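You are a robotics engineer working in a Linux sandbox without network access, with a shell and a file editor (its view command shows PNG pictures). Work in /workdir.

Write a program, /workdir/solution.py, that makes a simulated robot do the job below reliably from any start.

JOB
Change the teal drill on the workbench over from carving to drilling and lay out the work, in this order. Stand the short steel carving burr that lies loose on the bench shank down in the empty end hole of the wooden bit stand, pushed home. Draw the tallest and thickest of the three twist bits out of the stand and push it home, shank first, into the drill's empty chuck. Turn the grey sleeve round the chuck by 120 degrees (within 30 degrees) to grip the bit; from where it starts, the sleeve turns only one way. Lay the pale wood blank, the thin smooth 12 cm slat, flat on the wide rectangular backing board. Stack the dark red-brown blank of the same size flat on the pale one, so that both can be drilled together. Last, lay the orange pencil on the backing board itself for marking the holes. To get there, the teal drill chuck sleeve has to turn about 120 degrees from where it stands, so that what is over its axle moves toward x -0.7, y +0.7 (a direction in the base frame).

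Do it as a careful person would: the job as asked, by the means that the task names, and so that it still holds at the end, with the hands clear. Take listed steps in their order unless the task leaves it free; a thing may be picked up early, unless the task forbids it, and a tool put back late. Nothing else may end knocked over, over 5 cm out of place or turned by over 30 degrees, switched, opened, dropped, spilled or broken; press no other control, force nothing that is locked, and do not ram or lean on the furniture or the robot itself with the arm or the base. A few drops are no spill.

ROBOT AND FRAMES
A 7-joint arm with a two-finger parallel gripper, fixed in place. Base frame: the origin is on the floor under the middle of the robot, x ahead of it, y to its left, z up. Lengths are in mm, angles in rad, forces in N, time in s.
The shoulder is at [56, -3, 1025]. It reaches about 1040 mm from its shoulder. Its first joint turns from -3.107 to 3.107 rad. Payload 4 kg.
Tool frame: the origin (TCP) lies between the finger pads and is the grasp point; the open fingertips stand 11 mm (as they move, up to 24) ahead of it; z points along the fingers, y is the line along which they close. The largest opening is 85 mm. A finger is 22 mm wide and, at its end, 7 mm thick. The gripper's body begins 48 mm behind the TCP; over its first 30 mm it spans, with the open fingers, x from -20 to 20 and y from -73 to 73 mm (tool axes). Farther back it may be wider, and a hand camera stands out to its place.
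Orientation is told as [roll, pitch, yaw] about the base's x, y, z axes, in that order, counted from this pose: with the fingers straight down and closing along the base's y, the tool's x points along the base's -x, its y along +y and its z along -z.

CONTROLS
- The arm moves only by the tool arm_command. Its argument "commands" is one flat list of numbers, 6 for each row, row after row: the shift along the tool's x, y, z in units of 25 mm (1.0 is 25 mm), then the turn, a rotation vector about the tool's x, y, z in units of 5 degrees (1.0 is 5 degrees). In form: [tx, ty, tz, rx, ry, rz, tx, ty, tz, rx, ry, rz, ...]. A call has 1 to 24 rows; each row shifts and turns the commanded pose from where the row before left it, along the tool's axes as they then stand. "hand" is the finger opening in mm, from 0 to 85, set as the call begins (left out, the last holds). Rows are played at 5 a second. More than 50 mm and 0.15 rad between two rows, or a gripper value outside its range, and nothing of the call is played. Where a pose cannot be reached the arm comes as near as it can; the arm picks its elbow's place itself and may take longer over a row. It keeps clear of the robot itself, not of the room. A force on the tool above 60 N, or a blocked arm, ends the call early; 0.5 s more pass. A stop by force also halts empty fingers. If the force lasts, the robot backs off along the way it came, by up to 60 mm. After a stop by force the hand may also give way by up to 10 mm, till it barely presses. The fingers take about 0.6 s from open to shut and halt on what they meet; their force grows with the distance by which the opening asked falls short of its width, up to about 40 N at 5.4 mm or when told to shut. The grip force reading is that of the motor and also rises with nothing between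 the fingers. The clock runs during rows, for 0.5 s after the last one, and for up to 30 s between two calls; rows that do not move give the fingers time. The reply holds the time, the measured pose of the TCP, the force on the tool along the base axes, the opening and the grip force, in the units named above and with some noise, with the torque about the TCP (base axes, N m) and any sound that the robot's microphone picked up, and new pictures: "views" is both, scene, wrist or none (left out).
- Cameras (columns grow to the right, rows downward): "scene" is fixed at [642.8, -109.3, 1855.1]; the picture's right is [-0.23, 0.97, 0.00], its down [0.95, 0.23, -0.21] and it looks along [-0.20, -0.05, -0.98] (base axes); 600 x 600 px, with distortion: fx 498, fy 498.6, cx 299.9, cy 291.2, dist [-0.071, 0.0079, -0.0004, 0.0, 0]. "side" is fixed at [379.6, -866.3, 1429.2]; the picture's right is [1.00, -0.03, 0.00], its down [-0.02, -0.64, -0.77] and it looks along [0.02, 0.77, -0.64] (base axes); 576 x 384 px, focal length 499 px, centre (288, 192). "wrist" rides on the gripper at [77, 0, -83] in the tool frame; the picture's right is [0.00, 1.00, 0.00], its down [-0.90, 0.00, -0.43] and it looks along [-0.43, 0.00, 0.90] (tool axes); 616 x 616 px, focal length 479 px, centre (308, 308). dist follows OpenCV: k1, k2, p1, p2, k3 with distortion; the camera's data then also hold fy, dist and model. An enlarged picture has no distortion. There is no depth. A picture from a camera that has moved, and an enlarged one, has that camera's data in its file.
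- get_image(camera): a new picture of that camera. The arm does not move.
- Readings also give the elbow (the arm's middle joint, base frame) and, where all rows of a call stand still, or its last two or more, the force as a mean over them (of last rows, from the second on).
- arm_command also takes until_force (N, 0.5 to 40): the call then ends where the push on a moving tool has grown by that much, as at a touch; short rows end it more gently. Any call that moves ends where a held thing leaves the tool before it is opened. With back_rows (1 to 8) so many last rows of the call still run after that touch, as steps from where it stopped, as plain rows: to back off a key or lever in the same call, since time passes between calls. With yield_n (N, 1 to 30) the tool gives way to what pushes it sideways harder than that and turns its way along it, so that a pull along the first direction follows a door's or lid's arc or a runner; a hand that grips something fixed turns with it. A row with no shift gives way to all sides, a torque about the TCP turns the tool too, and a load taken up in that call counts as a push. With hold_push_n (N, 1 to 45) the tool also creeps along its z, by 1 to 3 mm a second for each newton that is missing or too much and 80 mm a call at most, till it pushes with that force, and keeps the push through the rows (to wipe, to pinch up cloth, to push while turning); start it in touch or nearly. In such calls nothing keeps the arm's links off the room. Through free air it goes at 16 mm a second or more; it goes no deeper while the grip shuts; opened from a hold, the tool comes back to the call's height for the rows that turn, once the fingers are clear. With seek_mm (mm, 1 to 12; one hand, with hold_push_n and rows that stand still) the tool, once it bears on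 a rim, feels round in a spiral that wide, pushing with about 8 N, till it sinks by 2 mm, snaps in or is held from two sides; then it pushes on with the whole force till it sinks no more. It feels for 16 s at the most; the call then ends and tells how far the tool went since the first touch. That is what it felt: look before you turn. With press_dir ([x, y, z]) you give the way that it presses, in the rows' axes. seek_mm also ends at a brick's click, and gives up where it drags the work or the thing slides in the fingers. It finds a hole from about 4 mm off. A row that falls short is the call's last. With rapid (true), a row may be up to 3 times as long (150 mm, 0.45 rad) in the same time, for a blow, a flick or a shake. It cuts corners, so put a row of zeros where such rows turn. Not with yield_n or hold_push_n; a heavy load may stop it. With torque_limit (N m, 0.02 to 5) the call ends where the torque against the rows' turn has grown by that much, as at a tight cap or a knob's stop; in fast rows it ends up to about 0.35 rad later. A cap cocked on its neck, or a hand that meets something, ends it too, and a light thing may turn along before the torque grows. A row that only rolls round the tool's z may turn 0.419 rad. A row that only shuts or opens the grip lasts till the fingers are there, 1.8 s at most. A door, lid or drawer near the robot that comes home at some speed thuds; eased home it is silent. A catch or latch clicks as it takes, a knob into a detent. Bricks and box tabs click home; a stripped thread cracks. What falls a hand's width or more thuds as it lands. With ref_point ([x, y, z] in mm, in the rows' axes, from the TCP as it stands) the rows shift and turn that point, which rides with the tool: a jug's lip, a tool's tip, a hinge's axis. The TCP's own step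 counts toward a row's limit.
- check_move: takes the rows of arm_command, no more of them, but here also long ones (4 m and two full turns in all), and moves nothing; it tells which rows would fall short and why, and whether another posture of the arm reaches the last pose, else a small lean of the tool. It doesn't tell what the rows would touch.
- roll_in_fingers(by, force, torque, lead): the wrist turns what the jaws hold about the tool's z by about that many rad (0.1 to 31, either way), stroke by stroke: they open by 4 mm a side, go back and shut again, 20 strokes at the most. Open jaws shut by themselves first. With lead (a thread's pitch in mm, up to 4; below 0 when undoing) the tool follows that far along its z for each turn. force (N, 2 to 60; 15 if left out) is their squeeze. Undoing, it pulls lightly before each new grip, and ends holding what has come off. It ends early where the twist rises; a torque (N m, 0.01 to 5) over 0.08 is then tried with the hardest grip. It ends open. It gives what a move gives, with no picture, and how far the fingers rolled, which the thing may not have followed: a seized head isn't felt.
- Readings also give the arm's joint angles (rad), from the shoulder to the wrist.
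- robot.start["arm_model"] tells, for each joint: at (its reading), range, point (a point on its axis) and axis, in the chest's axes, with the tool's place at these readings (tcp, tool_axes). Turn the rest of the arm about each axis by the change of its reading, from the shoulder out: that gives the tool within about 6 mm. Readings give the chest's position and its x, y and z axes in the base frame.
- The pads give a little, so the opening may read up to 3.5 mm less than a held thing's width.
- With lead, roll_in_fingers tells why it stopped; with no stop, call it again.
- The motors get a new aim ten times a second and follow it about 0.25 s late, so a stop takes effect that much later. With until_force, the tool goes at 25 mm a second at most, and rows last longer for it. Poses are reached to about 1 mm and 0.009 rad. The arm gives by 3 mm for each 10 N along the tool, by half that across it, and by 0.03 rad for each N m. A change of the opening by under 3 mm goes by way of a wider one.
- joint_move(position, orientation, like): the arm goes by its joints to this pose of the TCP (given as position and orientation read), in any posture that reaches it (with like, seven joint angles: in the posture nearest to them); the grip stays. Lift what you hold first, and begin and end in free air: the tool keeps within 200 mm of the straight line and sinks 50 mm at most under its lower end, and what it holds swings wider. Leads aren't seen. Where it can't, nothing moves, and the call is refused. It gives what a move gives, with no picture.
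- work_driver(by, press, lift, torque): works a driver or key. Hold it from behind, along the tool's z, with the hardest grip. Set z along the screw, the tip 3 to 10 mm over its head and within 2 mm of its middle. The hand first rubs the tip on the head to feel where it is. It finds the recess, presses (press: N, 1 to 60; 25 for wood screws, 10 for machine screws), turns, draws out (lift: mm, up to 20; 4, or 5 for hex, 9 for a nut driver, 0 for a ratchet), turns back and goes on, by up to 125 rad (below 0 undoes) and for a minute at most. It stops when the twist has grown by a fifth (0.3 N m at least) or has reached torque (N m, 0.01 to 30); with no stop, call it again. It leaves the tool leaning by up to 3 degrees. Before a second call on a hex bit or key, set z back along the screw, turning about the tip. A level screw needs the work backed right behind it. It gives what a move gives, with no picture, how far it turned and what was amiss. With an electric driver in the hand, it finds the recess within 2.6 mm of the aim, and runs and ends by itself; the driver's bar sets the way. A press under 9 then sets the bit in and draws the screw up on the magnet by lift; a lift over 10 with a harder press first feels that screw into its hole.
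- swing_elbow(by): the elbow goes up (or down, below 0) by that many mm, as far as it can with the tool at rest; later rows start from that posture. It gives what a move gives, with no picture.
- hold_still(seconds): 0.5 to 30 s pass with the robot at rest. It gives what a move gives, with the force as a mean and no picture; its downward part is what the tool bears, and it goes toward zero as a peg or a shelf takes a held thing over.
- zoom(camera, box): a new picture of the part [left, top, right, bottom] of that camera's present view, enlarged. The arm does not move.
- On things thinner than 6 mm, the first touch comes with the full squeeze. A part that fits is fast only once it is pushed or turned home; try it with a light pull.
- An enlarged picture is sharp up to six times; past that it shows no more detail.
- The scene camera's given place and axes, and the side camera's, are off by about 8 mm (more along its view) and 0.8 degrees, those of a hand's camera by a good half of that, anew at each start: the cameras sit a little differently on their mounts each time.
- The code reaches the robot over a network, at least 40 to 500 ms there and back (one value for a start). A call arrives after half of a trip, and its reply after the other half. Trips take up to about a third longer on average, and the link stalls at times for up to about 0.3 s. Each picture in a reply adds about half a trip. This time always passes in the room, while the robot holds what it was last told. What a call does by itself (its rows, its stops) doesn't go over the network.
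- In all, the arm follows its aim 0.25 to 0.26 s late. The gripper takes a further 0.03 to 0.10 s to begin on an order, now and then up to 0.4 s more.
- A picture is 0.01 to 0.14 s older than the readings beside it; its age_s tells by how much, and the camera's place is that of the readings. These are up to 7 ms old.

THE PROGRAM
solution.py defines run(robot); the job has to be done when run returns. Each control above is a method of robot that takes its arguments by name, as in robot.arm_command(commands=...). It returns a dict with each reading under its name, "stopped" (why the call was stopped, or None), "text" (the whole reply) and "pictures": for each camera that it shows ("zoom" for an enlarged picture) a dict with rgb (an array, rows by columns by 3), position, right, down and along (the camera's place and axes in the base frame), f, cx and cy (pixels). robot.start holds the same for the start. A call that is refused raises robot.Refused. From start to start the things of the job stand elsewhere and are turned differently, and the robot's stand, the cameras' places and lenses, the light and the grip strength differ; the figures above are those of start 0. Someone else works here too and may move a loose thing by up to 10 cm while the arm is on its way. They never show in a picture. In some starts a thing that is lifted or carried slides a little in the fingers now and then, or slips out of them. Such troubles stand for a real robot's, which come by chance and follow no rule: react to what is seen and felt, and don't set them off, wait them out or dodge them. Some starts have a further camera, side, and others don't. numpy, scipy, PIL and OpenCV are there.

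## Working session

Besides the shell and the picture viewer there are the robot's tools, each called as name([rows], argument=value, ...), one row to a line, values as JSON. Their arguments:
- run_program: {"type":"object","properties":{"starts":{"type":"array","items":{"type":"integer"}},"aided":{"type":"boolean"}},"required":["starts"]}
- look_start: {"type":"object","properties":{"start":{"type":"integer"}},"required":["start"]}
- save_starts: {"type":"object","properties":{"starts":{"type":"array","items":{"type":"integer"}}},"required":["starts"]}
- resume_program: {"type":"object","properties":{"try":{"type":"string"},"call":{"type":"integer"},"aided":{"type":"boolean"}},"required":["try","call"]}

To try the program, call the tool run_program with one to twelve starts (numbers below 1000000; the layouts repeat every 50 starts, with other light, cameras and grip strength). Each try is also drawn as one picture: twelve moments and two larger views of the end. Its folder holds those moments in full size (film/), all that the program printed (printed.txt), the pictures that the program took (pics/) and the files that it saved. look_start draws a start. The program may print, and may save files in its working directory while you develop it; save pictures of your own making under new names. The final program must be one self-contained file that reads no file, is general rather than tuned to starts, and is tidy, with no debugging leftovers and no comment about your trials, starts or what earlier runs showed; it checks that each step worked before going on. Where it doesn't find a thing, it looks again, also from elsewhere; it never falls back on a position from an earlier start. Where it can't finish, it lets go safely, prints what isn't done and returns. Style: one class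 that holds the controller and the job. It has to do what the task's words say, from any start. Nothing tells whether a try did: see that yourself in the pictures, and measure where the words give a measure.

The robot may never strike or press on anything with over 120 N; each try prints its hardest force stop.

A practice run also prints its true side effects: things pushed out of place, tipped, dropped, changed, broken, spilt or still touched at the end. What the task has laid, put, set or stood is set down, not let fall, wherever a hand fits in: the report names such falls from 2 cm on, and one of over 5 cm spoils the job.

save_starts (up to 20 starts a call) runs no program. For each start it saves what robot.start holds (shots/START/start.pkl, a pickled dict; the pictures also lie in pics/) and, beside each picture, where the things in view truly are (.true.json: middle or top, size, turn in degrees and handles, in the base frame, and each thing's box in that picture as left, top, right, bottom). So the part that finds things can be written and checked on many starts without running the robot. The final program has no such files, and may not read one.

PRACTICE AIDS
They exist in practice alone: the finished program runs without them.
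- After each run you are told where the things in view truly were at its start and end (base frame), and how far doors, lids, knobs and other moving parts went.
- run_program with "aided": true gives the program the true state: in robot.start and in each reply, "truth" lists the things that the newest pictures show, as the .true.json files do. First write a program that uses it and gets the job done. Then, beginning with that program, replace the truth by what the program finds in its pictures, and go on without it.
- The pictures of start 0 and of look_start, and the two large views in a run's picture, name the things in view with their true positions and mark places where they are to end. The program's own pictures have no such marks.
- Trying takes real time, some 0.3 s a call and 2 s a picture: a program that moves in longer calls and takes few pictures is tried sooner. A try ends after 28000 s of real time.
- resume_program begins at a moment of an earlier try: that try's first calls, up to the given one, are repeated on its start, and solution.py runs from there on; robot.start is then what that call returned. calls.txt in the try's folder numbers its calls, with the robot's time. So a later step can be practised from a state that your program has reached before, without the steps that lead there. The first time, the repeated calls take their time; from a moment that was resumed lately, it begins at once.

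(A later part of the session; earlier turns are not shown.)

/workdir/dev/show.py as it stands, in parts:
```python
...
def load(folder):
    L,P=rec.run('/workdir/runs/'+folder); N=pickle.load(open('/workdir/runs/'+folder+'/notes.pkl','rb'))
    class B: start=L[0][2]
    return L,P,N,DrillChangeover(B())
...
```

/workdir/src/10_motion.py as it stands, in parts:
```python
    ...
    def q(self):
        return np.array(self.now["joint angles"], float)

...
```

View /tmp/v/o.png

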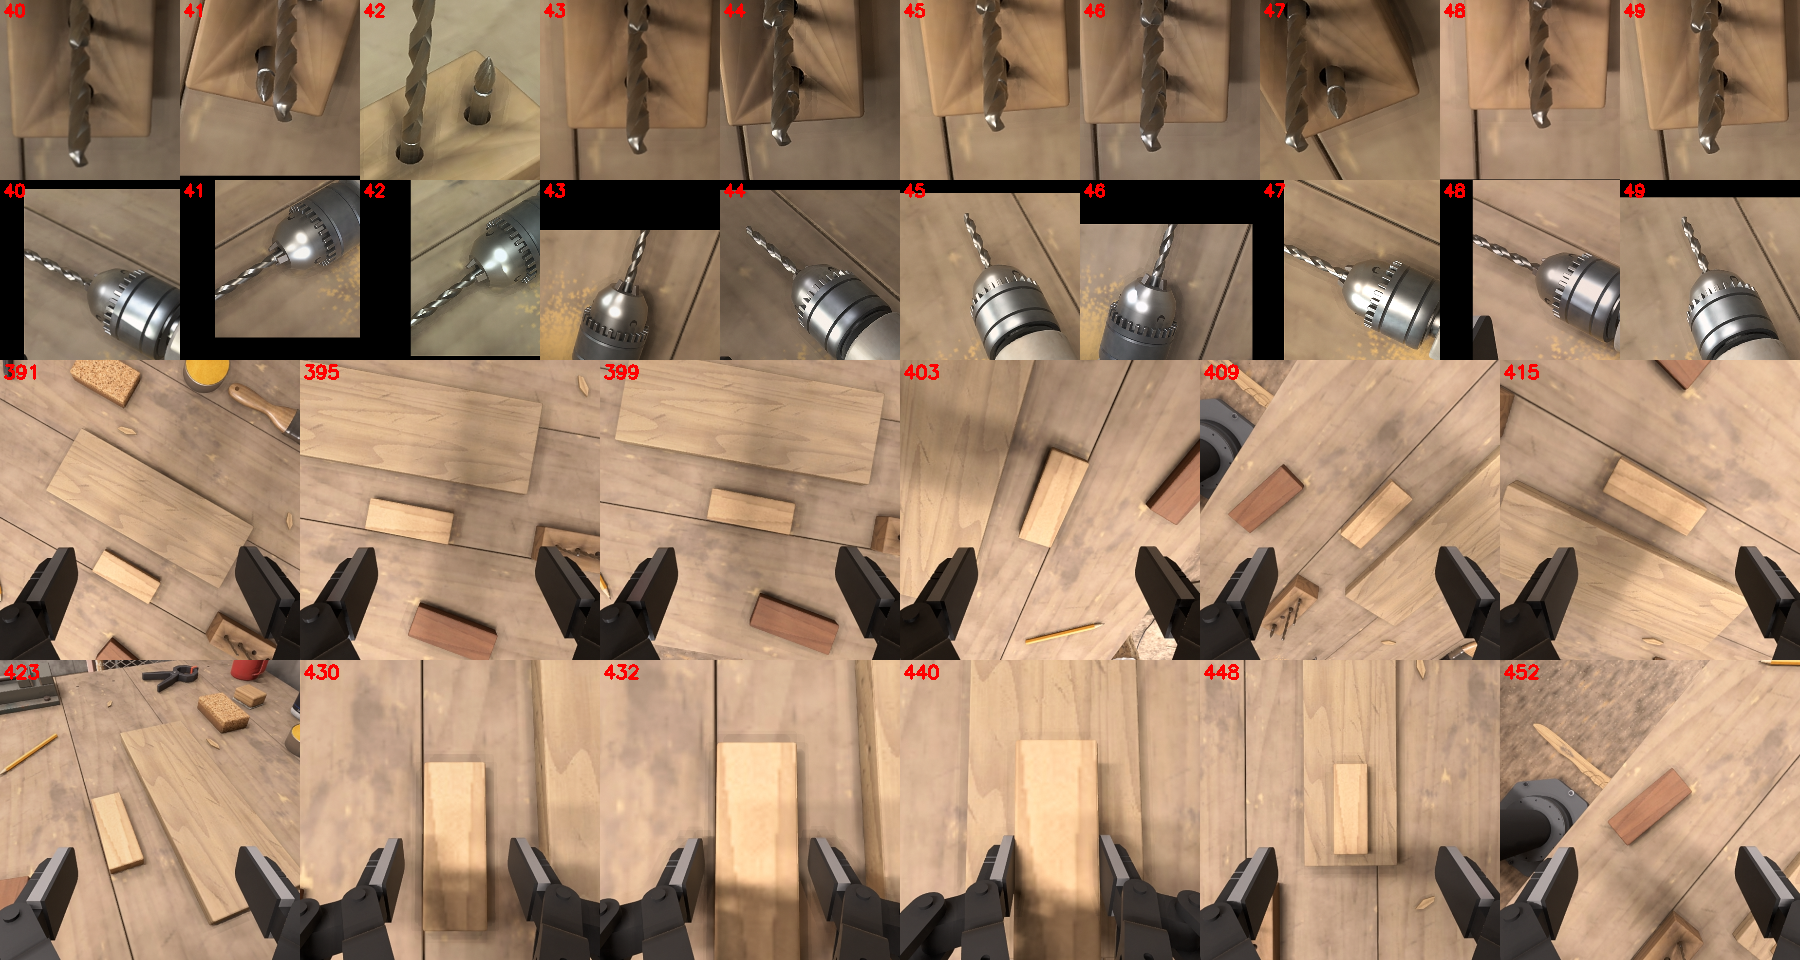

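```bash
cd /workdir && md5sum solution.py && wc -l solution.py && ls runs | tail -12 && ls runs/035_start40 runs/035_start40/film && ls runs/035_start40/pics | head -120 && cat runs/035_start40/printed.txt | head -60
```

```text
0cfe33274df0df464fcc85d504da98e7  solution.py
1277 solution.py
034_start363
034_start365
035_start40
035_start41
035_start42
035_start43
035_start44
035_start45
035_start46
035_start47
035_start48
035_start49
runs/035_start40:
calls.txt
film
film.png
pics
printed.txt
solution.py

runs/035_start40/film:
00_0s.png
01_57s.png
02_88s.png
03_136s.png
04_201s.png
05_292s.png
06_363s.png
07_503s.png
08_708s.png
09_922s.png
10_1024s.png
11_1185s.png
000_scene.json
000_scene.png
000_side.json
000_side.png
000_wrist.json
000_wrist.png
005_wrist.json
005_wrist.png
010_wrist.json
010_wrist.png
015_wrist.json
015_wrist.png
020_wrist.json
020_wrist.png
025_wrist.json
025_wrist.png
030_wrist.json
030_wrist.png
031_zoom.json
031_zoom.png
032_zoom.json
032_zoom.png
041_wrist.json
041_wrist.png
042_zoom.json
042_zoom.png
049_wrist.json
049_wrist.png
050_zoom.json
050_zoom.png
055_wrist.json
055_wrist.png
060_wrist.json
060_wrist.png
061_zoom.json
061_zoom.png
067_wrist.json
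067_wrist.png
068_zoom.json
068_zoom.png
073_wrist.json
073_wrist.png
074_zoom.json
074_zoom.png
083_wrist.json
083_wrist.png
084_zoom.json
084_zoom.png
090_wrist.json
090_wrist.png
091_zoom.json
091_zoom.png
096_wrist.json
096_wrist.png
097_zoom.json
097_zoom.png
103_wrist.json
103_wrist.png
104_zoom.json
104_zoom.png
109_wrist.json
109_wrist.png
110_zoom.json
110_zoom.png
117_wrist.json
117_wrist.png
118_zoom.json
118_zoom.png
125_wrist.json
125_wrist.png
126_zoom.json
126_zoom.png
129_wrist.json
129_wrist.png
130_zoom.json
130_zoom.png
141_wrist.json
141_wrist.png
142_zoom.json
142_zoom.png
162_wrist.json
162_wrist.png
167_wrist.json
167_wrist.png
168_zoom.json
168_zoom.png
174_wrist.json
174_wrist.png
175_zoom.json
175_zoom.png
179_wrist.json
179_wrist.png
180_zoom.json
180_zoom.png
188_wrist.json
188_wrist.png
189_zoom.json
189_zoom.png
195_wrist.json
195_wrist.png
199_wrist.json
199_wrist.png
200_zoom.json
200_zoom.png
206_wrist.json
206_wrist.png
207_zoom.json
207_zoom.png
211_wrist.json
211_wrist.png
212_zoom.json
212_zoom.png
220_wrist.json
220_wrist.png
221_zoom.json
221_zoom.png
239_wrist.json
239_wrist.png
240_zoom.json
240_zoom.png
lay_pale: the pale blank slipped out of the fingers
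lay_pale: the pale blank slipped out of the fingers
lay_pale: the pale blank slipped out of the fingers
stack_dark: the dark blank is no longer where it was
The job is done.
```

```bash
cd /workdir && grep -n "open(\|np.load\|imread\|pickle\|truth\|imwrite\|^class \|^def \|^import\|^from" solution.py; grep -n "#" solution.py | head -60
```

```text
7:from collections import deque
8:from contextlib import suppress
9:from itertools import product
11:import cv2
12:import numpy as np
13:from scipy import ndimage
14:from scipy.optimize import least_squares
15:from scipy.spatial.transform import Rotation
21:def unit(v):
26:def turn(rotvec):
30:def rotvec(matrix):
34:def between(a, b):
39:def heading(angle):
43:def bearing(v):
47:def level(v):
52:def frame(z, x):
59:def compose(outer, inner):
63:def inverse(pose):
67:def along(pose, x):
72:def blur(layer, sigma):
76:class DrillChangeover:
1276:def run(robot):
79:    # The hand, in the tool frame; balls are (x, y, z, radius).
84:    PAST_LOAD = unit([-0.25, 0.38, 1])      # a line of sight that a held thing leaves free
85:    PAD = 11.0              # half the width of a finger
86:    HEADROOM = 160.0        # of the hand over the bench, to clear all that is on it
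87:    LOW = (50, 80, 120)     # less of it, to carry flat things where the way is known to be free
89:    SHIFTS = (0, 14, -14)   # fits begin at these places along a thing, as its rings and holes repeat
90:    TRIES = 9               # for each step of the job
91:    # Where a rod feels for a hole: (in the plane of the jaws, across it) from where it should be.
95:    # Length, width and height of the things; the pencil's allows for a point at either end.
100:    # Round things: their profile (place along, radius), and the rings that show on them.
113:    # Brightness, redness and yellowness from red, green and blue.
115:    # Usual value and spread of these, against the bench's wood, and of the roughness.
128:    # Things from above: the score of a good likeness, and their parts (length, width, colour).
143:    # The share of a thing's outline that a picture has to show.
146:    # Things that the bench has look-alikes of: short of this likeness, more of the outline has to show.
148:    # How far a held thing is off its seat, as a spread (see fit): as gripped, and after a slide.
157:    # Ways to grip a lying thing: the sides that the camera may be on, the hand's pitch (camera up
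158:    # above 0), the place along the thing, and the skew of the jaws. The best come first.
173:        self.mount = np.zeros(6)    # how the hand camera is off its given seat
174:        self.bench = 800.0          # a workbench's height, measured anew with the camera's seat
175:        self.album = deque([], 8)   # the latest looks
176:        self.things = {}            # the poses of the things that stand or lie
177:        self.bulk = {"drill": [((-110, 0, 0), (220, 80, 80))]}      # their further boxes (middle, size)
179:        self.mirages = []           # (name, place) of finds that closer looks did not bear out
180:        self.balked = []            # poses at which the hand met something
182:        self.haven = None           # the hand's pose in which to put down what it holds
183:        self.at_hole = None         # the hand's pose in which the burr is in its hole
184:        self.tallest = None         # the mouth of the hole with the tallest bit, as last seen clearly
185:        self.bit_hole = None        # the same, kept from when the bit is first reached for
186:        self.turned = 0.0           # the sleeve, so far
187:        self.setbacks = 0           # in the present step
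189:    # ------------------------------------------------------------------ readings
229:    # ---------------------------------------------------------------- kinematics
351:    # -------------------------------------------------------------------- motion
478:    # ------------------------------------------------------------------ pictures
564:    # ------------------------------------------------------------ finding things
580:        for bright in (1, 0):       # a channel that is burnt out follows the next one
716:    # ------------------------------------------------------------------- looking
861:        # A thing that gets carried may have fallen and come to rest on another's edge.
897:    # ------------------------------------------------------------------ handling
915:        # Where the fingers begin, sideways and up, and their stroke, sideways and lengthwise.
968:            if squaring:    # a first grip only turns the thing square to the jaws
1078:    # ------------------------------------------------------------------- the job
1122:        for _ in range(3):      # fingertips that bear on the stand would drag it as they open
```

```bash
cd /workdir && sed -n 92,126p solution.py; sed -n 1078,1200p solution.py; cat runs/035_start40/pics/240_zoom.json; cat runs/035_start40/pics/239_wrist.json; head -30 runs/035_start40/calls.txt; ls dev shots | head -100
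```

```text
    POKES = ((0, 0), (1.8, 0), (-1.8, 0), (0.9, 1.6), (-0.9, 1.6), (0.9, -1.6), (-0.9, -1.6), (3.6, 0),
             (-3.6, 0), (2.7, 1.6), (-2.7, 1.6), (2.7, -1.6), (-2.7, -1.6), (5.4, 0), (-5.4, 0))

    # Length, width and height of the things; the pencil's allows for a point at either end.
    SIZES = {"board": (360, 130, 22), "pale blank": (120, 45, 18), "dark blank": (120, 45, 18),
             "stand": (125, 50, 34), "pencil": (157, 7.6, 7), "burr": (52, 6, 6), "bit": (98, 6, 6),
             "drill": (160, 42, 70), "pale blank on edge": (120, 18, 45), "dark blank on edge": (120, 18, 45)}
    SLABS = ("board", "stand", "pale blank", "dark blank", "pale blank on edge", "dark blank on edge")
    # Round things: their profile (place along, radius), and the rings that show on them.
    ROUNDS = {
        "burr": ([(-26, 3), (12, 3), (15, 3.3), (19, 2.8), (23, 1.4), (26, 0)], [(-26, 2.7), (12, 2.8)]),
        "bit": ([(-49, 3), (47, 3), (49, 0)], [(-49, 2.7), (-15, 3)]),
        "shank": ([(-49, 2.93), (-15, 2.93)], [(-49, 2.7), (-15, 3)]),
        "pencil": ([(-61.5, 3.8), (61.5, 3.8)], [(-61.5, 3.6), (61.5, 3.6)]),
        "drill": ([(-1, 21.5), (24, 21.5), (31, 21), (65, 21), (66, 17.2), (72, 17), (78, 15.8), (85, 10)],
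                  [(23.7, 21.3), (38.7, 20.6), (55, 20.6)]),
    }
    HOLES, HOLE_RADIUS, HOLE_DEPTH = (-42, -14, 14, 42), 4.5, 26.0
    SLEEVE, CHUCK_MOUTH, CHUCK_DEPTH = 46.0, 90.0, 34.0
    SLEEVE_TURN = 120 * DEG

    # Brightness, redness and yellowness from red, green and blue.
    OPPONENTS = np.float32([[1 / 3, 1, 0], [1 / 3, -1, 1], [1 / 3, 0, -1]])
    # Usual value and spread of these, against the bench's wood, and of the roughness.
    COLOURS = {
        "bench": ((-0.03, 0, 0, 0.03), (0.25, 0.03, 0.03, 0.05)),
        "board": ((0.08, 0, 0.03, 0.02), (0.08, 0.03, 0.025, 0.03)),
        "pale": ((0.21, 0.02, 0.08, 0.035), (0.12, 0.06, 0.04, 0.03)),
        "dark": ((-0.18, 0.14, 0.05, 0.025), (0.12, 0.03, 0.04, 0.03)),
        "stand": ((-0.19, 0.05, 0.06, 0.095), (0.15, 0.025, 0.03, 0.03)),
        "orange": ((0.05, 0.05, 0.25, 0.2), (0.2, 0.08, 0.09, 0.12)),
        "steel": ((-0.04, -0.065, -0.095, 0.21), (0.25, 0.03, 0.04, 0.1)),
        "sleeve": ((-0.35, -0.085, -0.115, 0.14), (0.15, 0.03, 0.04, 0.08)),
        "gearbox": ((0.25, -0.12, -0.16, 0.09), (0.2, 0.04, 0.05, 0.06)),
        "teal": ((-0.05, -0.14, -0.12, 0.12), (0.15, 0.04, 0.04, 0.06)),
    # ------------------------------------------------------------------- the job

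    def survey(self):
        """Look once for every thing, so that the hand can keep clear of them all."""
        for name in ("stand", "drill", "board", "pale blank", "dark blank", "pencil", "burr"):
            with suppress(RuntimeError):
                self.find(name)

    def read_stand(self):
        """Measure the stand: the mouths of its holes, and how far something stands out of each."""
        pictures = self.measure("stand")
        mouths = [along(self.things["stand"], x) for x in self.HOLES]
        stubs = [self.stub(pictures, mouth, Z, 9) for mouth in mouths]
        self.bulk["stand"] = [((x, 0, stub / 2), (6, 6, stub)) for x, stub in zip(self.HOLES, stubs) if stub > 22]
        if max(stubs) > max(self.SIZES["bit"][0] - self.HOLE_DEPTH - 4, sorted(stubs)[-2] + 5 - self.setbacks / 2):
            self.tallest = mouths[np.argmax(stubs)]
        return mouths, stubs

    def press_burr(self):
        """Grip the burr where it stands in its hole and push it home. Tells whether it was there."""
        (p, R), self.at_hole = self.at_hole, None
        home = False
        for _ in range(3):
            self.grip(18)
            self.approach([(p + Z * 6 + level(R[:, 2]) * 7, R)])
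            if self.grip(0) < 4:
                break
            home = self.feel(-Z * 6, 6.0)
            if home:
                break
        self.grip(18)
        self.shift(Z * 10 - level(R[:, 2]) * 25, step=10)
        return home

    def stand_burr(self):
        if self.at_hole and self.press_burr():
            return
        mouths, stubs = self.read_stand()
        mouth = mouths[0] if stubs[0] < stubs[-1] else mouths[-1]
        if not min(stubs[0], stubs[-1]) < 35 < max(stubs[0], stubs[-1]):
            raise RuntimeError("it is not clear which end hole is empty")
        self.take("burr", lambda seat: self.alignments("burr", seat, mouth, -Z, (-22, 10)))
        self.at_hole = self.easiest(self.alignments("burr", self.seat, mouth, -Z, (-22, 10)))[0][-1]
        self.insert(mouth, -Z, 10, 8)
        for _ in range(3):      # fingertips that bear on the stand would drag it as they open
            self.shift(np.zeros(3), rest=3)
            if self.force[2] > 0.7:
                self.shift(Z)
        self.at_hole = self.aim
        self.release()
        if not self.press_burr():
            raise RuntimeError("the burr is not standing in its hole")

    def out_of_chuck(self):
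        """Measure the drill, and see how far a bit stands out of its chuck."""
        pictures = self.measure("drill", self.SLEEVE)
        drill = self.things["drill"]
        return self.stub(pictures, along(drill, self.CHUCK_MOUTH), drill[1][:, 0], 5)

    def draw_bit(self, mouth, way, out):
        """Grip the bit that stands so far out of a hole near its tip, and draw it out."""
        depth, tilt = self.SIZES["bit"][0] - out, turn(Y * 130 * DEG)
        seat = Z * 17 - tilt[:, 0] * 35, tilt
        poses, = self.easiest(self.alignments("bit", seat, mouth, way, (-20, depth)))
        p, R = poses[-1]
        self.approach([(p + Z * 40, R), (p, R), poses[0]])
        self.grip(26)
        self.approach([(p + Z * 2, R)])
        self.settle(p, within=1.0)
        self.close_on("bit", seat)
        self.move(*poses[0], step=6)

    def chuck_bit(self):
        home, standing = (self.SIZES["bit"][0] - depth for depth in (self.CHUCK_DEPTH, self.HOLE_DEPTH))
        out = self.out_of_chuck()
        if home - 15 < out < home + 4:
            return
        drill = self.things["drill"]
        mouth, way = along(drill, self.CHUCK_MOUTH), -drill[1][:, 0]
        if out > home:
            self.draw_bit(mouth, way, out)
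        else:
            mouths, stubs = self.read_stand()
            if self.tallest is None:
                raise RuntimeError("it is not clear which bit is the tallest")
            if self.bit_hole is None:
                self.bit_hole = self.tallest
            hole = np.argmin(np.linalg.norm(mouths - self.bit_hole, axis=1))
            if stubs[hole] > standing / 2:
                self.draw_bit(mouths[hole], -Z, standing)
            else:
                self.take("bit", lambda seat: self.alignments("bit", seat, mouth, way, (-22, self.CHUCK_DEPTH)))
        floor = (mouth - way * 30) * [1, 1, 0] + Z * (self.bench + 13)
        self.haven = self.easiest(self.alignments("bit", self.seat, floor, way, (0,)))[0][0]
        if not self.insert(mouth, way, self.CHUCK_DEPTH + 9, self.CHUCK_DEPTH - 5):
            self.shift(-way * (self.CHUCK_DEPTH + 25), step=8)
            raise RuntimeError("the bit missed the chuck")
        self.release()
        self.shift(-self.R[:, 2] * 30, step=10)
        if not home - 15 < self.out_of_chuck() < home + 4:
            raise RuntimeError("the bit is not home in the chuck")

    def turn_sleeve(self):
        if self.setbacks:
            self.measure("drill", self.SLEEVE)
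        drill, stroke = self.things["drill"], self.SLEEVE_TURN / 4
        middle, axis = along(drill, self.SLEEVE), -drill[1][:, 0]

        def hand(pitch, roll):
            R = turn(axis * roll) @ frame(axis * np.sin(pitch) - Z * np.cos(pitch), axis)
            return middle - R[:, 2] * 12, R

        plans = []
        for pitch, roll in product(np.array([30, 45, 55]) * DEG, (0, -stroke / 2)):
            p, R = hand(pitch, roll)
            plans.append((2 * pitch + abs(roll), [(p + Z * 50, R), (p, R), hand(pitch, roll + stroke)], pitch, roll))
        poses, pitch, roll = self.easiest(plans)
        self.approach(poses)
        self.grip(56)
        self.approach([(poses[1][0] + Z * 2, poses[1][1])])
        while self.turned < self.SLEEVE_TURN - 8 * DEG:
            self.settle(*poses[1], within=1.0)
            if abs(self.grip(0) - self.SIZES["drill"][1]) > 4:
{"position": [220.6, -571.3, 954.7], "right": [0.0005, 0.9655, -0.2602], "down": [0.9086, -0.1091, -0.4032], "along": [-0.4176, -0.2362, -0.8774], "f": 1070.0, "cx": 325.9, "cy": 468.7, "age_s": 0.036}{"position": [220.6, -571.3, 954.6], "right": [0.0005, 0.9656, -0.2601], "down": [0.9086, -0.1091, -0.4031], "along": [-0.4176, -0.2361, -0.8774], "f": 479.4, "cx": 308.0, "cy": 308.0, "age_s": 0.05}1 5.1 s joint_move
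2 6.2 s arm_command
3 7.8 s arm_command
4 8.2 s get_image
5 19.9 s joint_move
6 21.0 s arm_command
7 22.7 s arm_command
8 23.0 s get_image
9 33.6 s joint_move
10 34.7 s arm_command
11 36.4 s arm_command
12 36.8 s get_image
13 43.2 s joint_move
14 44.2 s arm_command
15 45.9 s arm_command
16 46.3 s get_image
17 49.7 s joint_move
18 50.8 s arm_command
19 52.5 s arm_command
20 52.8 s get_image
21 57.2 s joint_move
22 58.3 s arm_command
23 60.0 s arm_command
24 60.4 s get_image
25 61.4 s zoom
26 63.2 s zoom
27 73.4 s joint_move
28 78.1 s joint_move
29 80.5 s joint_move
30 82.5 s arm_command
dev:
base.py
build.sh
cal1.py
cal2.py
ctl.py
devbase.py
diag.py
dr1.py
dr2.py
drop.py
drop2.py
e1.py
e2.py
e3.py
e4.py
e5.py
e6.py
edge.py
find1.py
find2.py
find3.py
flush.py
gt.py
ik.py
kin.py
knock.py
m.py
mock.py
mont.py
off.py
ortho.py
rec.py
scene_test.py
show.py
slips.py
st1.py
st2.py
st3.py
st4.py
st5.py
st6.py
st7.py
sub.py
t1.py
t2.py
tip.py
truth.py
w1.py
w2.py
w3.py

shots:
0
1
10
11
12
13
14
15
16
17
18
19
2
20
21
22
23
24
25
26
27
28
29
3
30
31
32
33
34
35
36
37
38
39
4
5
6
7
8
9
```

```bash
cd /workdir && cat dev/truth.py | head -40; ls runs/035_start40/pics | grep -v "wrist\|zoom"; ls /tmp/*.py /tmp/*.png 2>/dev/null | tail -20; sed -n 790,896p solution.py; sed -n 28,140p runs/035_start40/calls.txt | awk '{printf "%s:%s ", $1,$4}'
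```

```text
import json,pickle,numpy as np
def truth(s):
    T={}
    for c in ['scene','wrist','side']:
        try:
            for t in json.load(open(f'/workdir/shots/{s}/pics/000_{c}.true.json'))['things']:
                if t['name'] not in T or 'centre' in t: T[t['name']]=t
        except Exception as e: pass
    return T
def start(s): return pickle.load(open(f'/workdir/shots/{s}/start.pkl','rb'))
def pos(t): return np.array(t.get('centre',t.get('top')))
000_scene.json
000_scene.png
000_side.json
000_side.png
/tmp/a.py
/tmp/f.py
/tmp/m.py
/tmp/mem.py
/tmp/p.py
/tmp/p2.py
/tmp/s.py
/tmp/t.py
    def on_drill(self, name, place):
        """Whether a place is on the drill's body, where no other thing can lie."""
        if name == "drill" or "drill" not in self.things:
            return False
        x, y, _ = (place - self.things["drill"][0]) @ self.things["drill"][1]
        return -220 < x < self.CHUCK_MOUTH and abs(y) < (35 if x < 0 else 18)

    def support(self, name, place):
        """The height of what a thing at this place rests on."""
        under = [other for other in self.SLABS if other in self.things and not name.startswith(other)
                 and name not in ("board", "stand", "drill") and self.on_slab(other, place)]
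        return max([self.things[other][0][2] for other in under], default=self.bench)

    def sure(self, name):
        """The score that a thing's fit has to reach; a little less after each setback."""
        return self.SURE[name] * 0.95 ** min(self.setbacks, 4)

    def recognise(self, picture, name, place):
        """A thing's pose if this picture shows it near a place, else None."""
        poses = [(*self.things[name], 0)] if name in self.things else []
        for likeness, (found, axes) in self.search(picture, name, place, 130 + self.SIZES[name][0] * 0.6)[:2]:
            eye, top = self.eye(picture)[0], self.support(name, found) + self.height(name)
            doubt = max(self.PLAIN.get(name, 0) - likeness, 0)
            if likeness > 0.35 - doubt / 4 and not self.on_drill(name, found):
                doubt += self.fooled(name, found) / 12
                poses.append((eye + (found - eye) * (top - eye[2]) / (found[2] - eye[2]), axes, doubt))
        for place, axes, doubt in poses:
            if self.SIZES[name][1] > 20:
                fits = [self.fit([picture], name, (place + axes[:, 0] * ahead, axes), (5, 4, 0, 0, 0, 3))
                        for ahead in self.SHIFTS]
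            else:
                close = self.enlarge(picture, place, self.SIZES[name][0] + 30)
                fits = [self.fit([close], name, (place + axes[:, 1] * aside, axes @ turn(Z * flip)),
                                 (6, 2, 0, 0, 0, 4)) for aside, flip in product((0, 4, -4), (0, np.pi))]
            score, pose = max(fits, key=lambda fit: fit[0])
            if score > self.sure(name) + doubt:
                return pose
        return None

    def find(self, name, *guises):
        """Look till the wrist camera shows a thing, maybe in one of these other guises, and return its pose."""
        tried = []
        for place in self.guesses(name, *guises):
            place = place * [1, 1, 0] + Z * self.bench
            if sum(np.linalg.norm(place - other) < 40 for other in tried) > 1:
                continue
            try:
                picture = self.look(place, 255 if self.held and not tried else 270 + self.SIZES[name][0] * 0.4,
                                    [self.album[-1]] if tried else (), self.things.get(name))
            except RuntimeError:
                continue
            tried.append(place)
            for guise in (name, *guises):
                pose = self.recognise(picture, guise, place)
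                if pose:
                    for other in (name, *guises):
                        self.things.pop(other, None)
                    self.things[guise] = pose
                    self.last_seen[name] = self.last_seen[guise] = pose[0]
                    return pose
        self.things.pop(name, None)
        raise RuntimeError(f"the {name} is nowhere to be seen")

    def measure(self, name, x=0):
        """Take a thing's pose closely, round the point x along it, from several sides. Returns the pictures."""
        pose = self.find(name)
        place, pictures, close = along(pose, x), [self.album[-1]], []
        for distance, aside in ((250, 0), (330, 50), (250, 0), (290, -50)):
            pictures.append(self.look(place + pose[1][:, 1] * aside, distance, unlike=pictures))
            close.append(self.enlarge(pictures[-1], place, 150))
        self.calibrate(self.album, place)
        # A thing that gets carried may have fallen and come to rest on another's edge.
        askew = np.array([0, 0, 6, 12 * (name in self.SLABS), 10, 0]) * (name in self.GRIPS)
        _, pose = max((self.fit(pictures, name, (along(pose, ahead), pose[1]), (4, 4, 2, 0, 0, 2) + askew)
                       for ahead in self.SHIFTS), key=lambda fit: fit[0])
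        score, pose = self.fit(close, name, pose, (1, 1, 1, 0, 0, 1) + askew / 5)
        if score < self.sure(name):
            del self.things[name], self.last_seen[name]
            self.mirages.append((name, place))
            raise RuntimeError(f"the pictures of the {name} disagree")
        self.things[name] = pose
        return pictures

    def watch(self, name):
        """Check from close by that a thing still lies where it was, and return its pose."""
        picture = self.snap()
        if name == "burr":
            picture = self.enlarge(picture, self.things[name][0], 70)
        score, (place, axes) = self.fit([picture], name, self.things[name], (0.5, 1.5, 1, 0, 0, 1.5))
        if score < self.sure(name):
            raise RuntimeError(f"the {name} is no longer where it was")
        self.things[name] = np.r_[place[:2], self.things[name][0][2]], axes
        return self.things[name]

    def watch_load(self):
        """See whether the held thing has slid in the fingers, and keep how it sits now."""
        name, pose = self.held, compose(self.hand, self.seat)
        picture = self.snap()
        if name in ("burr", "bit"):
            picture = self.enlarge(picture, pose[0] if name == "burr" else along(pose, -28), 90)
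        pivot, least = (Z * 18 - self.seat[0]) @ self.seat[1][:, 0], self.sure(name)
        for spread in self.SLIDES[name]:
            score, seen = self.fit([picture], "shank" if name == "bit" else name, pose, spread, pivot)
            if score > least:
                self.hold(name, compose(inverse(self.hand), seen))
                least = score + 0.08

28:joint_move 29:joint_move 30:arm_command 31:arm_command 32:get_image 33:zoom 34:arm_command 35:joint_move 36:arm_command 37:arm_command 38:get_image 39:zoom 40:joint_move 41:arm_command 42:arm_command 43:get_image 44:joint_move 45:arm_command 46:arm_command 47:get_image 48:zoom 49:arm_command 50:joint_move 51:arm_command 52:arm_command 53:get_image 54:zoom 55:joint_move 56:arm_command 57:arm_command 58:get_image 59:zoom 60:arm_command 61:joint_move 62:joint_move 63:joint_move 64:arm_command 65:arm_command 66:get_image 67:zoom 68:arm_command 69:joint_move 70:arm_command 71:arm_command 72:get_image 73:zoom 74:joint_move 75:arm_command 76:arm_command 77:get_image 78:zoom 79:arm_command 80:joint_move 81:arm_command 82:arm_command 83:get_image 84:zoom 85:joint_move 86:arm_command 87:arm_command 88:get_image 89:zoom 90:arm_command 91:joint_move 92:joint_move 93:arm_command 94:arm_command 95:get_image 96:zoom 97:arm_command 98:joint_move 99:joint_move 100:arm_command 101:arm_command 102:get_image 103:zoom 104:arm_command 105:get_image 106:zoom 107:arm_command 108:arm_command 109:arm_command 110:arm_command 111:arm_command 112:arm_command 113:joint_move 114:joint_move 115:arm_command 116:get_image 117:zoom 118:arm_command 119:arm_command 120:arm_command 121:arm_command 122:arm_command 123:arm_command 124:arm_command 125:arm_command 126:arm_command 127:arm_command 128:arm_command 129:arm_command 130:arm_command 131:arm_command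 132:joint_move 133:arm_command 134:arm_command 135:get_image 136:joint_move 137:arm_command 138:arm_command 139:get_image 140:zoom 
```

```bash
cd /workdir && cat > /tmp/burr_views.py <<'EOF'
import json, glob, numpy as np, cv2, sys
def ray(j, shape):
    h, w = shape[:2]
    d = np.array(j['along']) + np.array(j['right'])*(w/2-j['cx'])/j['f'] + np.array(j['down'])*(h/2-j['cy'])/j['f']
    return np.array(j['position']), d/np.linalg.norm(d)
for s in range(40,50):
    out=[]
    for f in sorted(glob.glob(f'runs/035_start{s}/pics/*_zoom.json'), key=lambda f:int(f.split('/')[-1].split('_')[0]))[:34]:
        j=json.load(open(f)); im=cv2.imread(f[:-4]+'png')
        p,d=ray(j,im.shape); q=p+d*(842-p[2])/d[2]
        out.append(f"{f.split('/')[-1][:3]}:({q[0]:.0f},{q[1]:.0f})")
    print(s,' '.join(out))
EOF
python3 /tmp/burr_views.py
```

```text
40 031:(448,-642) 032:(395,-650) 042:(629,-337) 050:(85,-405) 061:(221,-476) 068:(225,-482) 074:(219,-483) 084:(227,-479) 091:(89,-405) 097:(81,-395) 104:(87,-415) 110:(101,-402) 118:(63,-389) 126:(88,-382) 130:(89,-370) 142:(212,-474) 168:(38,-606) 175:(47,-601) 180:(45,-608) 189:(56,-605) 200:(229,-485) 207:(232,-475) 212:(226,-477) 221:(215,-480) 240:(144,-604) 263:(47,-600) 269:(40,-598) 274:(38,-606) 283:(39,-594) 352:(494,-455) 359:(489,-467) 364:(493,-435) 372:(493,-457) 403:(491,-465)
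41 031:(867,68) 038:(321,-327) 049:(471,-275) 056:(473,-282) 062:(468,-282) 072:(474,-275) 079:(319,-332) 085:(292,-321) 092:(330,-346) 098:(332,-311) 106:(297,-330) 115:(289,-302) 118:(279,-292) 130:(473,-286) 158:(420,-492) 165:(420,-510) 170:(432,-507) 179:(424,-505) 190:(456,-284) 197:(477,-283) 202:(471,-272) 211:(468,-280) 228:(481,-443) 250:(414,-497) 256:(432,-499) 262:(425,-499) 272:(425,-505) 382:(874,80) 417:(798,-138)
42 137:(670,78) 142:(309,-321) 143:(356,-341) 149:(297,-321) 160:(461,-270) 169:(464,-277) 175:(464,-273) 183:(457,-278) 190:(318,-326) 195:(318,-311) 202:(313,-349) 207:(297,-333) 215:(329,-293) 223:(299,-304) 226:(291,-296) 239:(465,-308) 267:(430,-499) 273:(415,-500) 279:(419,-492) 287:(423,-494) 297:(457,-276) 305:(463,-291) 310:(473,-289) 319:(461,-293) 336:(478,-432) 363:(427,-495) 369:(424,-511) 375:(418,-512) 384:(413,-496) 488:(666,80) 514:(793,-149)
43 031:(741,-353) 037:(38,-398) 048:(174,-476) 055:(182,-478) 061:(182,-473) 071:(173,-478) 078:(39,-402) 084:(47,-419) 091:(20,-413) 097:(28,-392) 105:(71,-382) 114:(41,-378) 117:(41,-366) 132:(170,-486) 160:(-5,-603) 167:(-9,-602) 172:(-7,-601) 181:(-0,-601) 192:(180,-478) 199:(178,-481) 204:(181,-482) 213:(171,-481) 232:(88,-603) 258:(-5,-603) 264:(-8,-605) 270:(-14,-603) 278:(-5,-606) 379:(728,-353) 402:(507,-611)
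44 031:(640,68) 037:(240,-254) 048:(386,-208) 055:(393,-211) 061:(390,-215) 070:(392,-206) 077:(243,-256) 083:(225,-257) 090:(255,-269) 096:(252,-243) 104:(217,-258) 113:(225,-243) 116:(218,-235) 128:(387,-210) 157:(345,-431) 164:(357,-428) 169:(354,-437) 178:(363,-430) 189:(391,-217) 196:(400,-207) 201:(393,-206) 209:(388,-210) 226:(421,-368) 249:(359,-426) 256:(357,-428) 261:(351,-425) 269:(347,-426) 373:(640,75) 398:(717,-66)
45 031:(617,170) 037:(243,-254) 048:(390,-211) 055:(397,-214) 061:(397,-209) 070:(390,-215) 077:(243,-257) 083:(241,-238) 090:(248,-280) 096:(228,-270) 103:(263,-228) 111:(228,-239) 114:(221,-232) 129:(406,-209) 156:(352,-426) 163:(353,-435) 168:(347,-435) 177:(354,-431) 188:(392,-209) 195:(399,-216) 200:(402,-210) 208:(395,-217) 225:(416,-367) 246:(352,-437) 252:(356,-431) 257:(354,-427) 266:(352,-435) 369:(608,172) 394:(709,-55)
46 031:(734,-464) 037:(45,-406) 048:(179,-481) 055:(187,-483) 061:(187,-479) 071:(178,-483) 078:(41,-403) 084:(53,-417) 091:(23,-419) 097:(23,-395) 105:(72,-389) 114:(37,-377) 117:(38,-367) 132:(172,-477) 158:(-9,-598) 165:(-6,-609) 170:(-12,-605) 179:(-0,-607) 190:(174,-480) 197:(186,-483) 202:(184,-476) 211:(176,-475) 231:(83,-608) 254:(-12,-602) 260:(-0,-604) 266:(-9,-597) 274:(-6,-598) 363:(380,-468) 369:(394,-483) 374:(381,-488) 383:(402,-468) 424:(734,-466) 458:(512,-606)
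47 031:(741,-116) 037:(179,-541) 048:(327,-497) 055:(334,-496) 061:(333,-492) 071:(327,-499) 078:(176,-539) 084:(187,-554) 091:(157,-561) 097:(155,-532) 105:(197,-512) 115:(149,-521) 118:(140,-511) 132:(325,-507) 163:(289,-713) 174:(279,-706) 179:(285,-707) 188:(287,-717) 198:(318,-496) 205:(333,-495) 210:(328,-488) 219:(321,-490) 237:(350,-653) 268:(279,-707) 278:(288,-715) 284:(287,-709) 293:(283,-709) 404:(735,-119) 428:(650,-347)
48 031:(711,-384) 037:(86,-405) 048:(224,-483) 056:(233,-482) 062:(230,-478) 072:(223,-481) 079:(89,-407) 086:(101,-386) 093:(78,-424) 099:(69,-403) 107:(118,-387) 116:(92,-375) 119:(93,-363) 135:(231,-481) 161:(48,-599) 167:(40,-607) 173:(38,-600) 182:(44,-604) 193:(228,-474) 200:(230,-485) 205:(236,-483) 214:(227,-485) 233:(133,-600) 257:(41,-609) 263:(49,-605) 269:(48,-600) 277:(41,-606) 345:(429,-496) 351:(414,-513) 356:(409,-501) 365:(422,-497) 404:(468,-481) 410:(475,-478) 416:(471,-477)
49 031:(778,131) 038:(278,-295) 049:(428,-245) 056:(431,-252) 062:(427,-252) 071:(432,-245) 078:(277,-292) 084:(263,-287) 091:(286,-309) 097:(291,-284) 105:(254,-300) 114:(262,-274) 117:(254,-266) 129:(428,-261) 160:(387,-465) 167:(387,-468) 172:(386,-467) 181:(391,-461) 192:(430,-247) 199:(432,-249) 204:(433,-248) 212:(425,-252) 229:(454,-400) 255:(387,-466) 261:(387,-468) 267:(388,-467) 275:(382,-471) 349:(407,-112) 355:(425,-106) 360:(418,-101) 368:(401,-127) 438:(776,137) 466:(756,-108)
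```

```bash
cd /workdir && cat > /tmp/burr_m.py <<'EOF'
import cv2, numpy as np
V={40:[200,207,212,221],43:[192,199,204,213],44:[189,196,201,209],45:[188,195,200,208],46:[190,197,202,211],48:[193,200,205,214],49:[192,199,204,212]}
def sheet(keys,name):
    rows=[]
    for s in keys:
        r=[]
        for n in V[s]:
            im=cv2.resize(cv2.imread(f'runs/035_start{s}/pics/{n:03d}_zoom.png'),(440,440),interpolation=cv2.INTER_AREA)
            cv2.putText(im,f'{s}/{n}',(5,22),0,0.7,(0,0,255),2); r.append(im)
        rows.append(np.hstack(r))
    cv2.imwrite(name,np.vstack(rows))
sheet([40,43,44,45],'/tmp/burr_a.png'); sheet([46,48,49],'/tmp/burr_b.png')
EOF
python3 /tmp/burr_m.py
```

```text
(no output)
```

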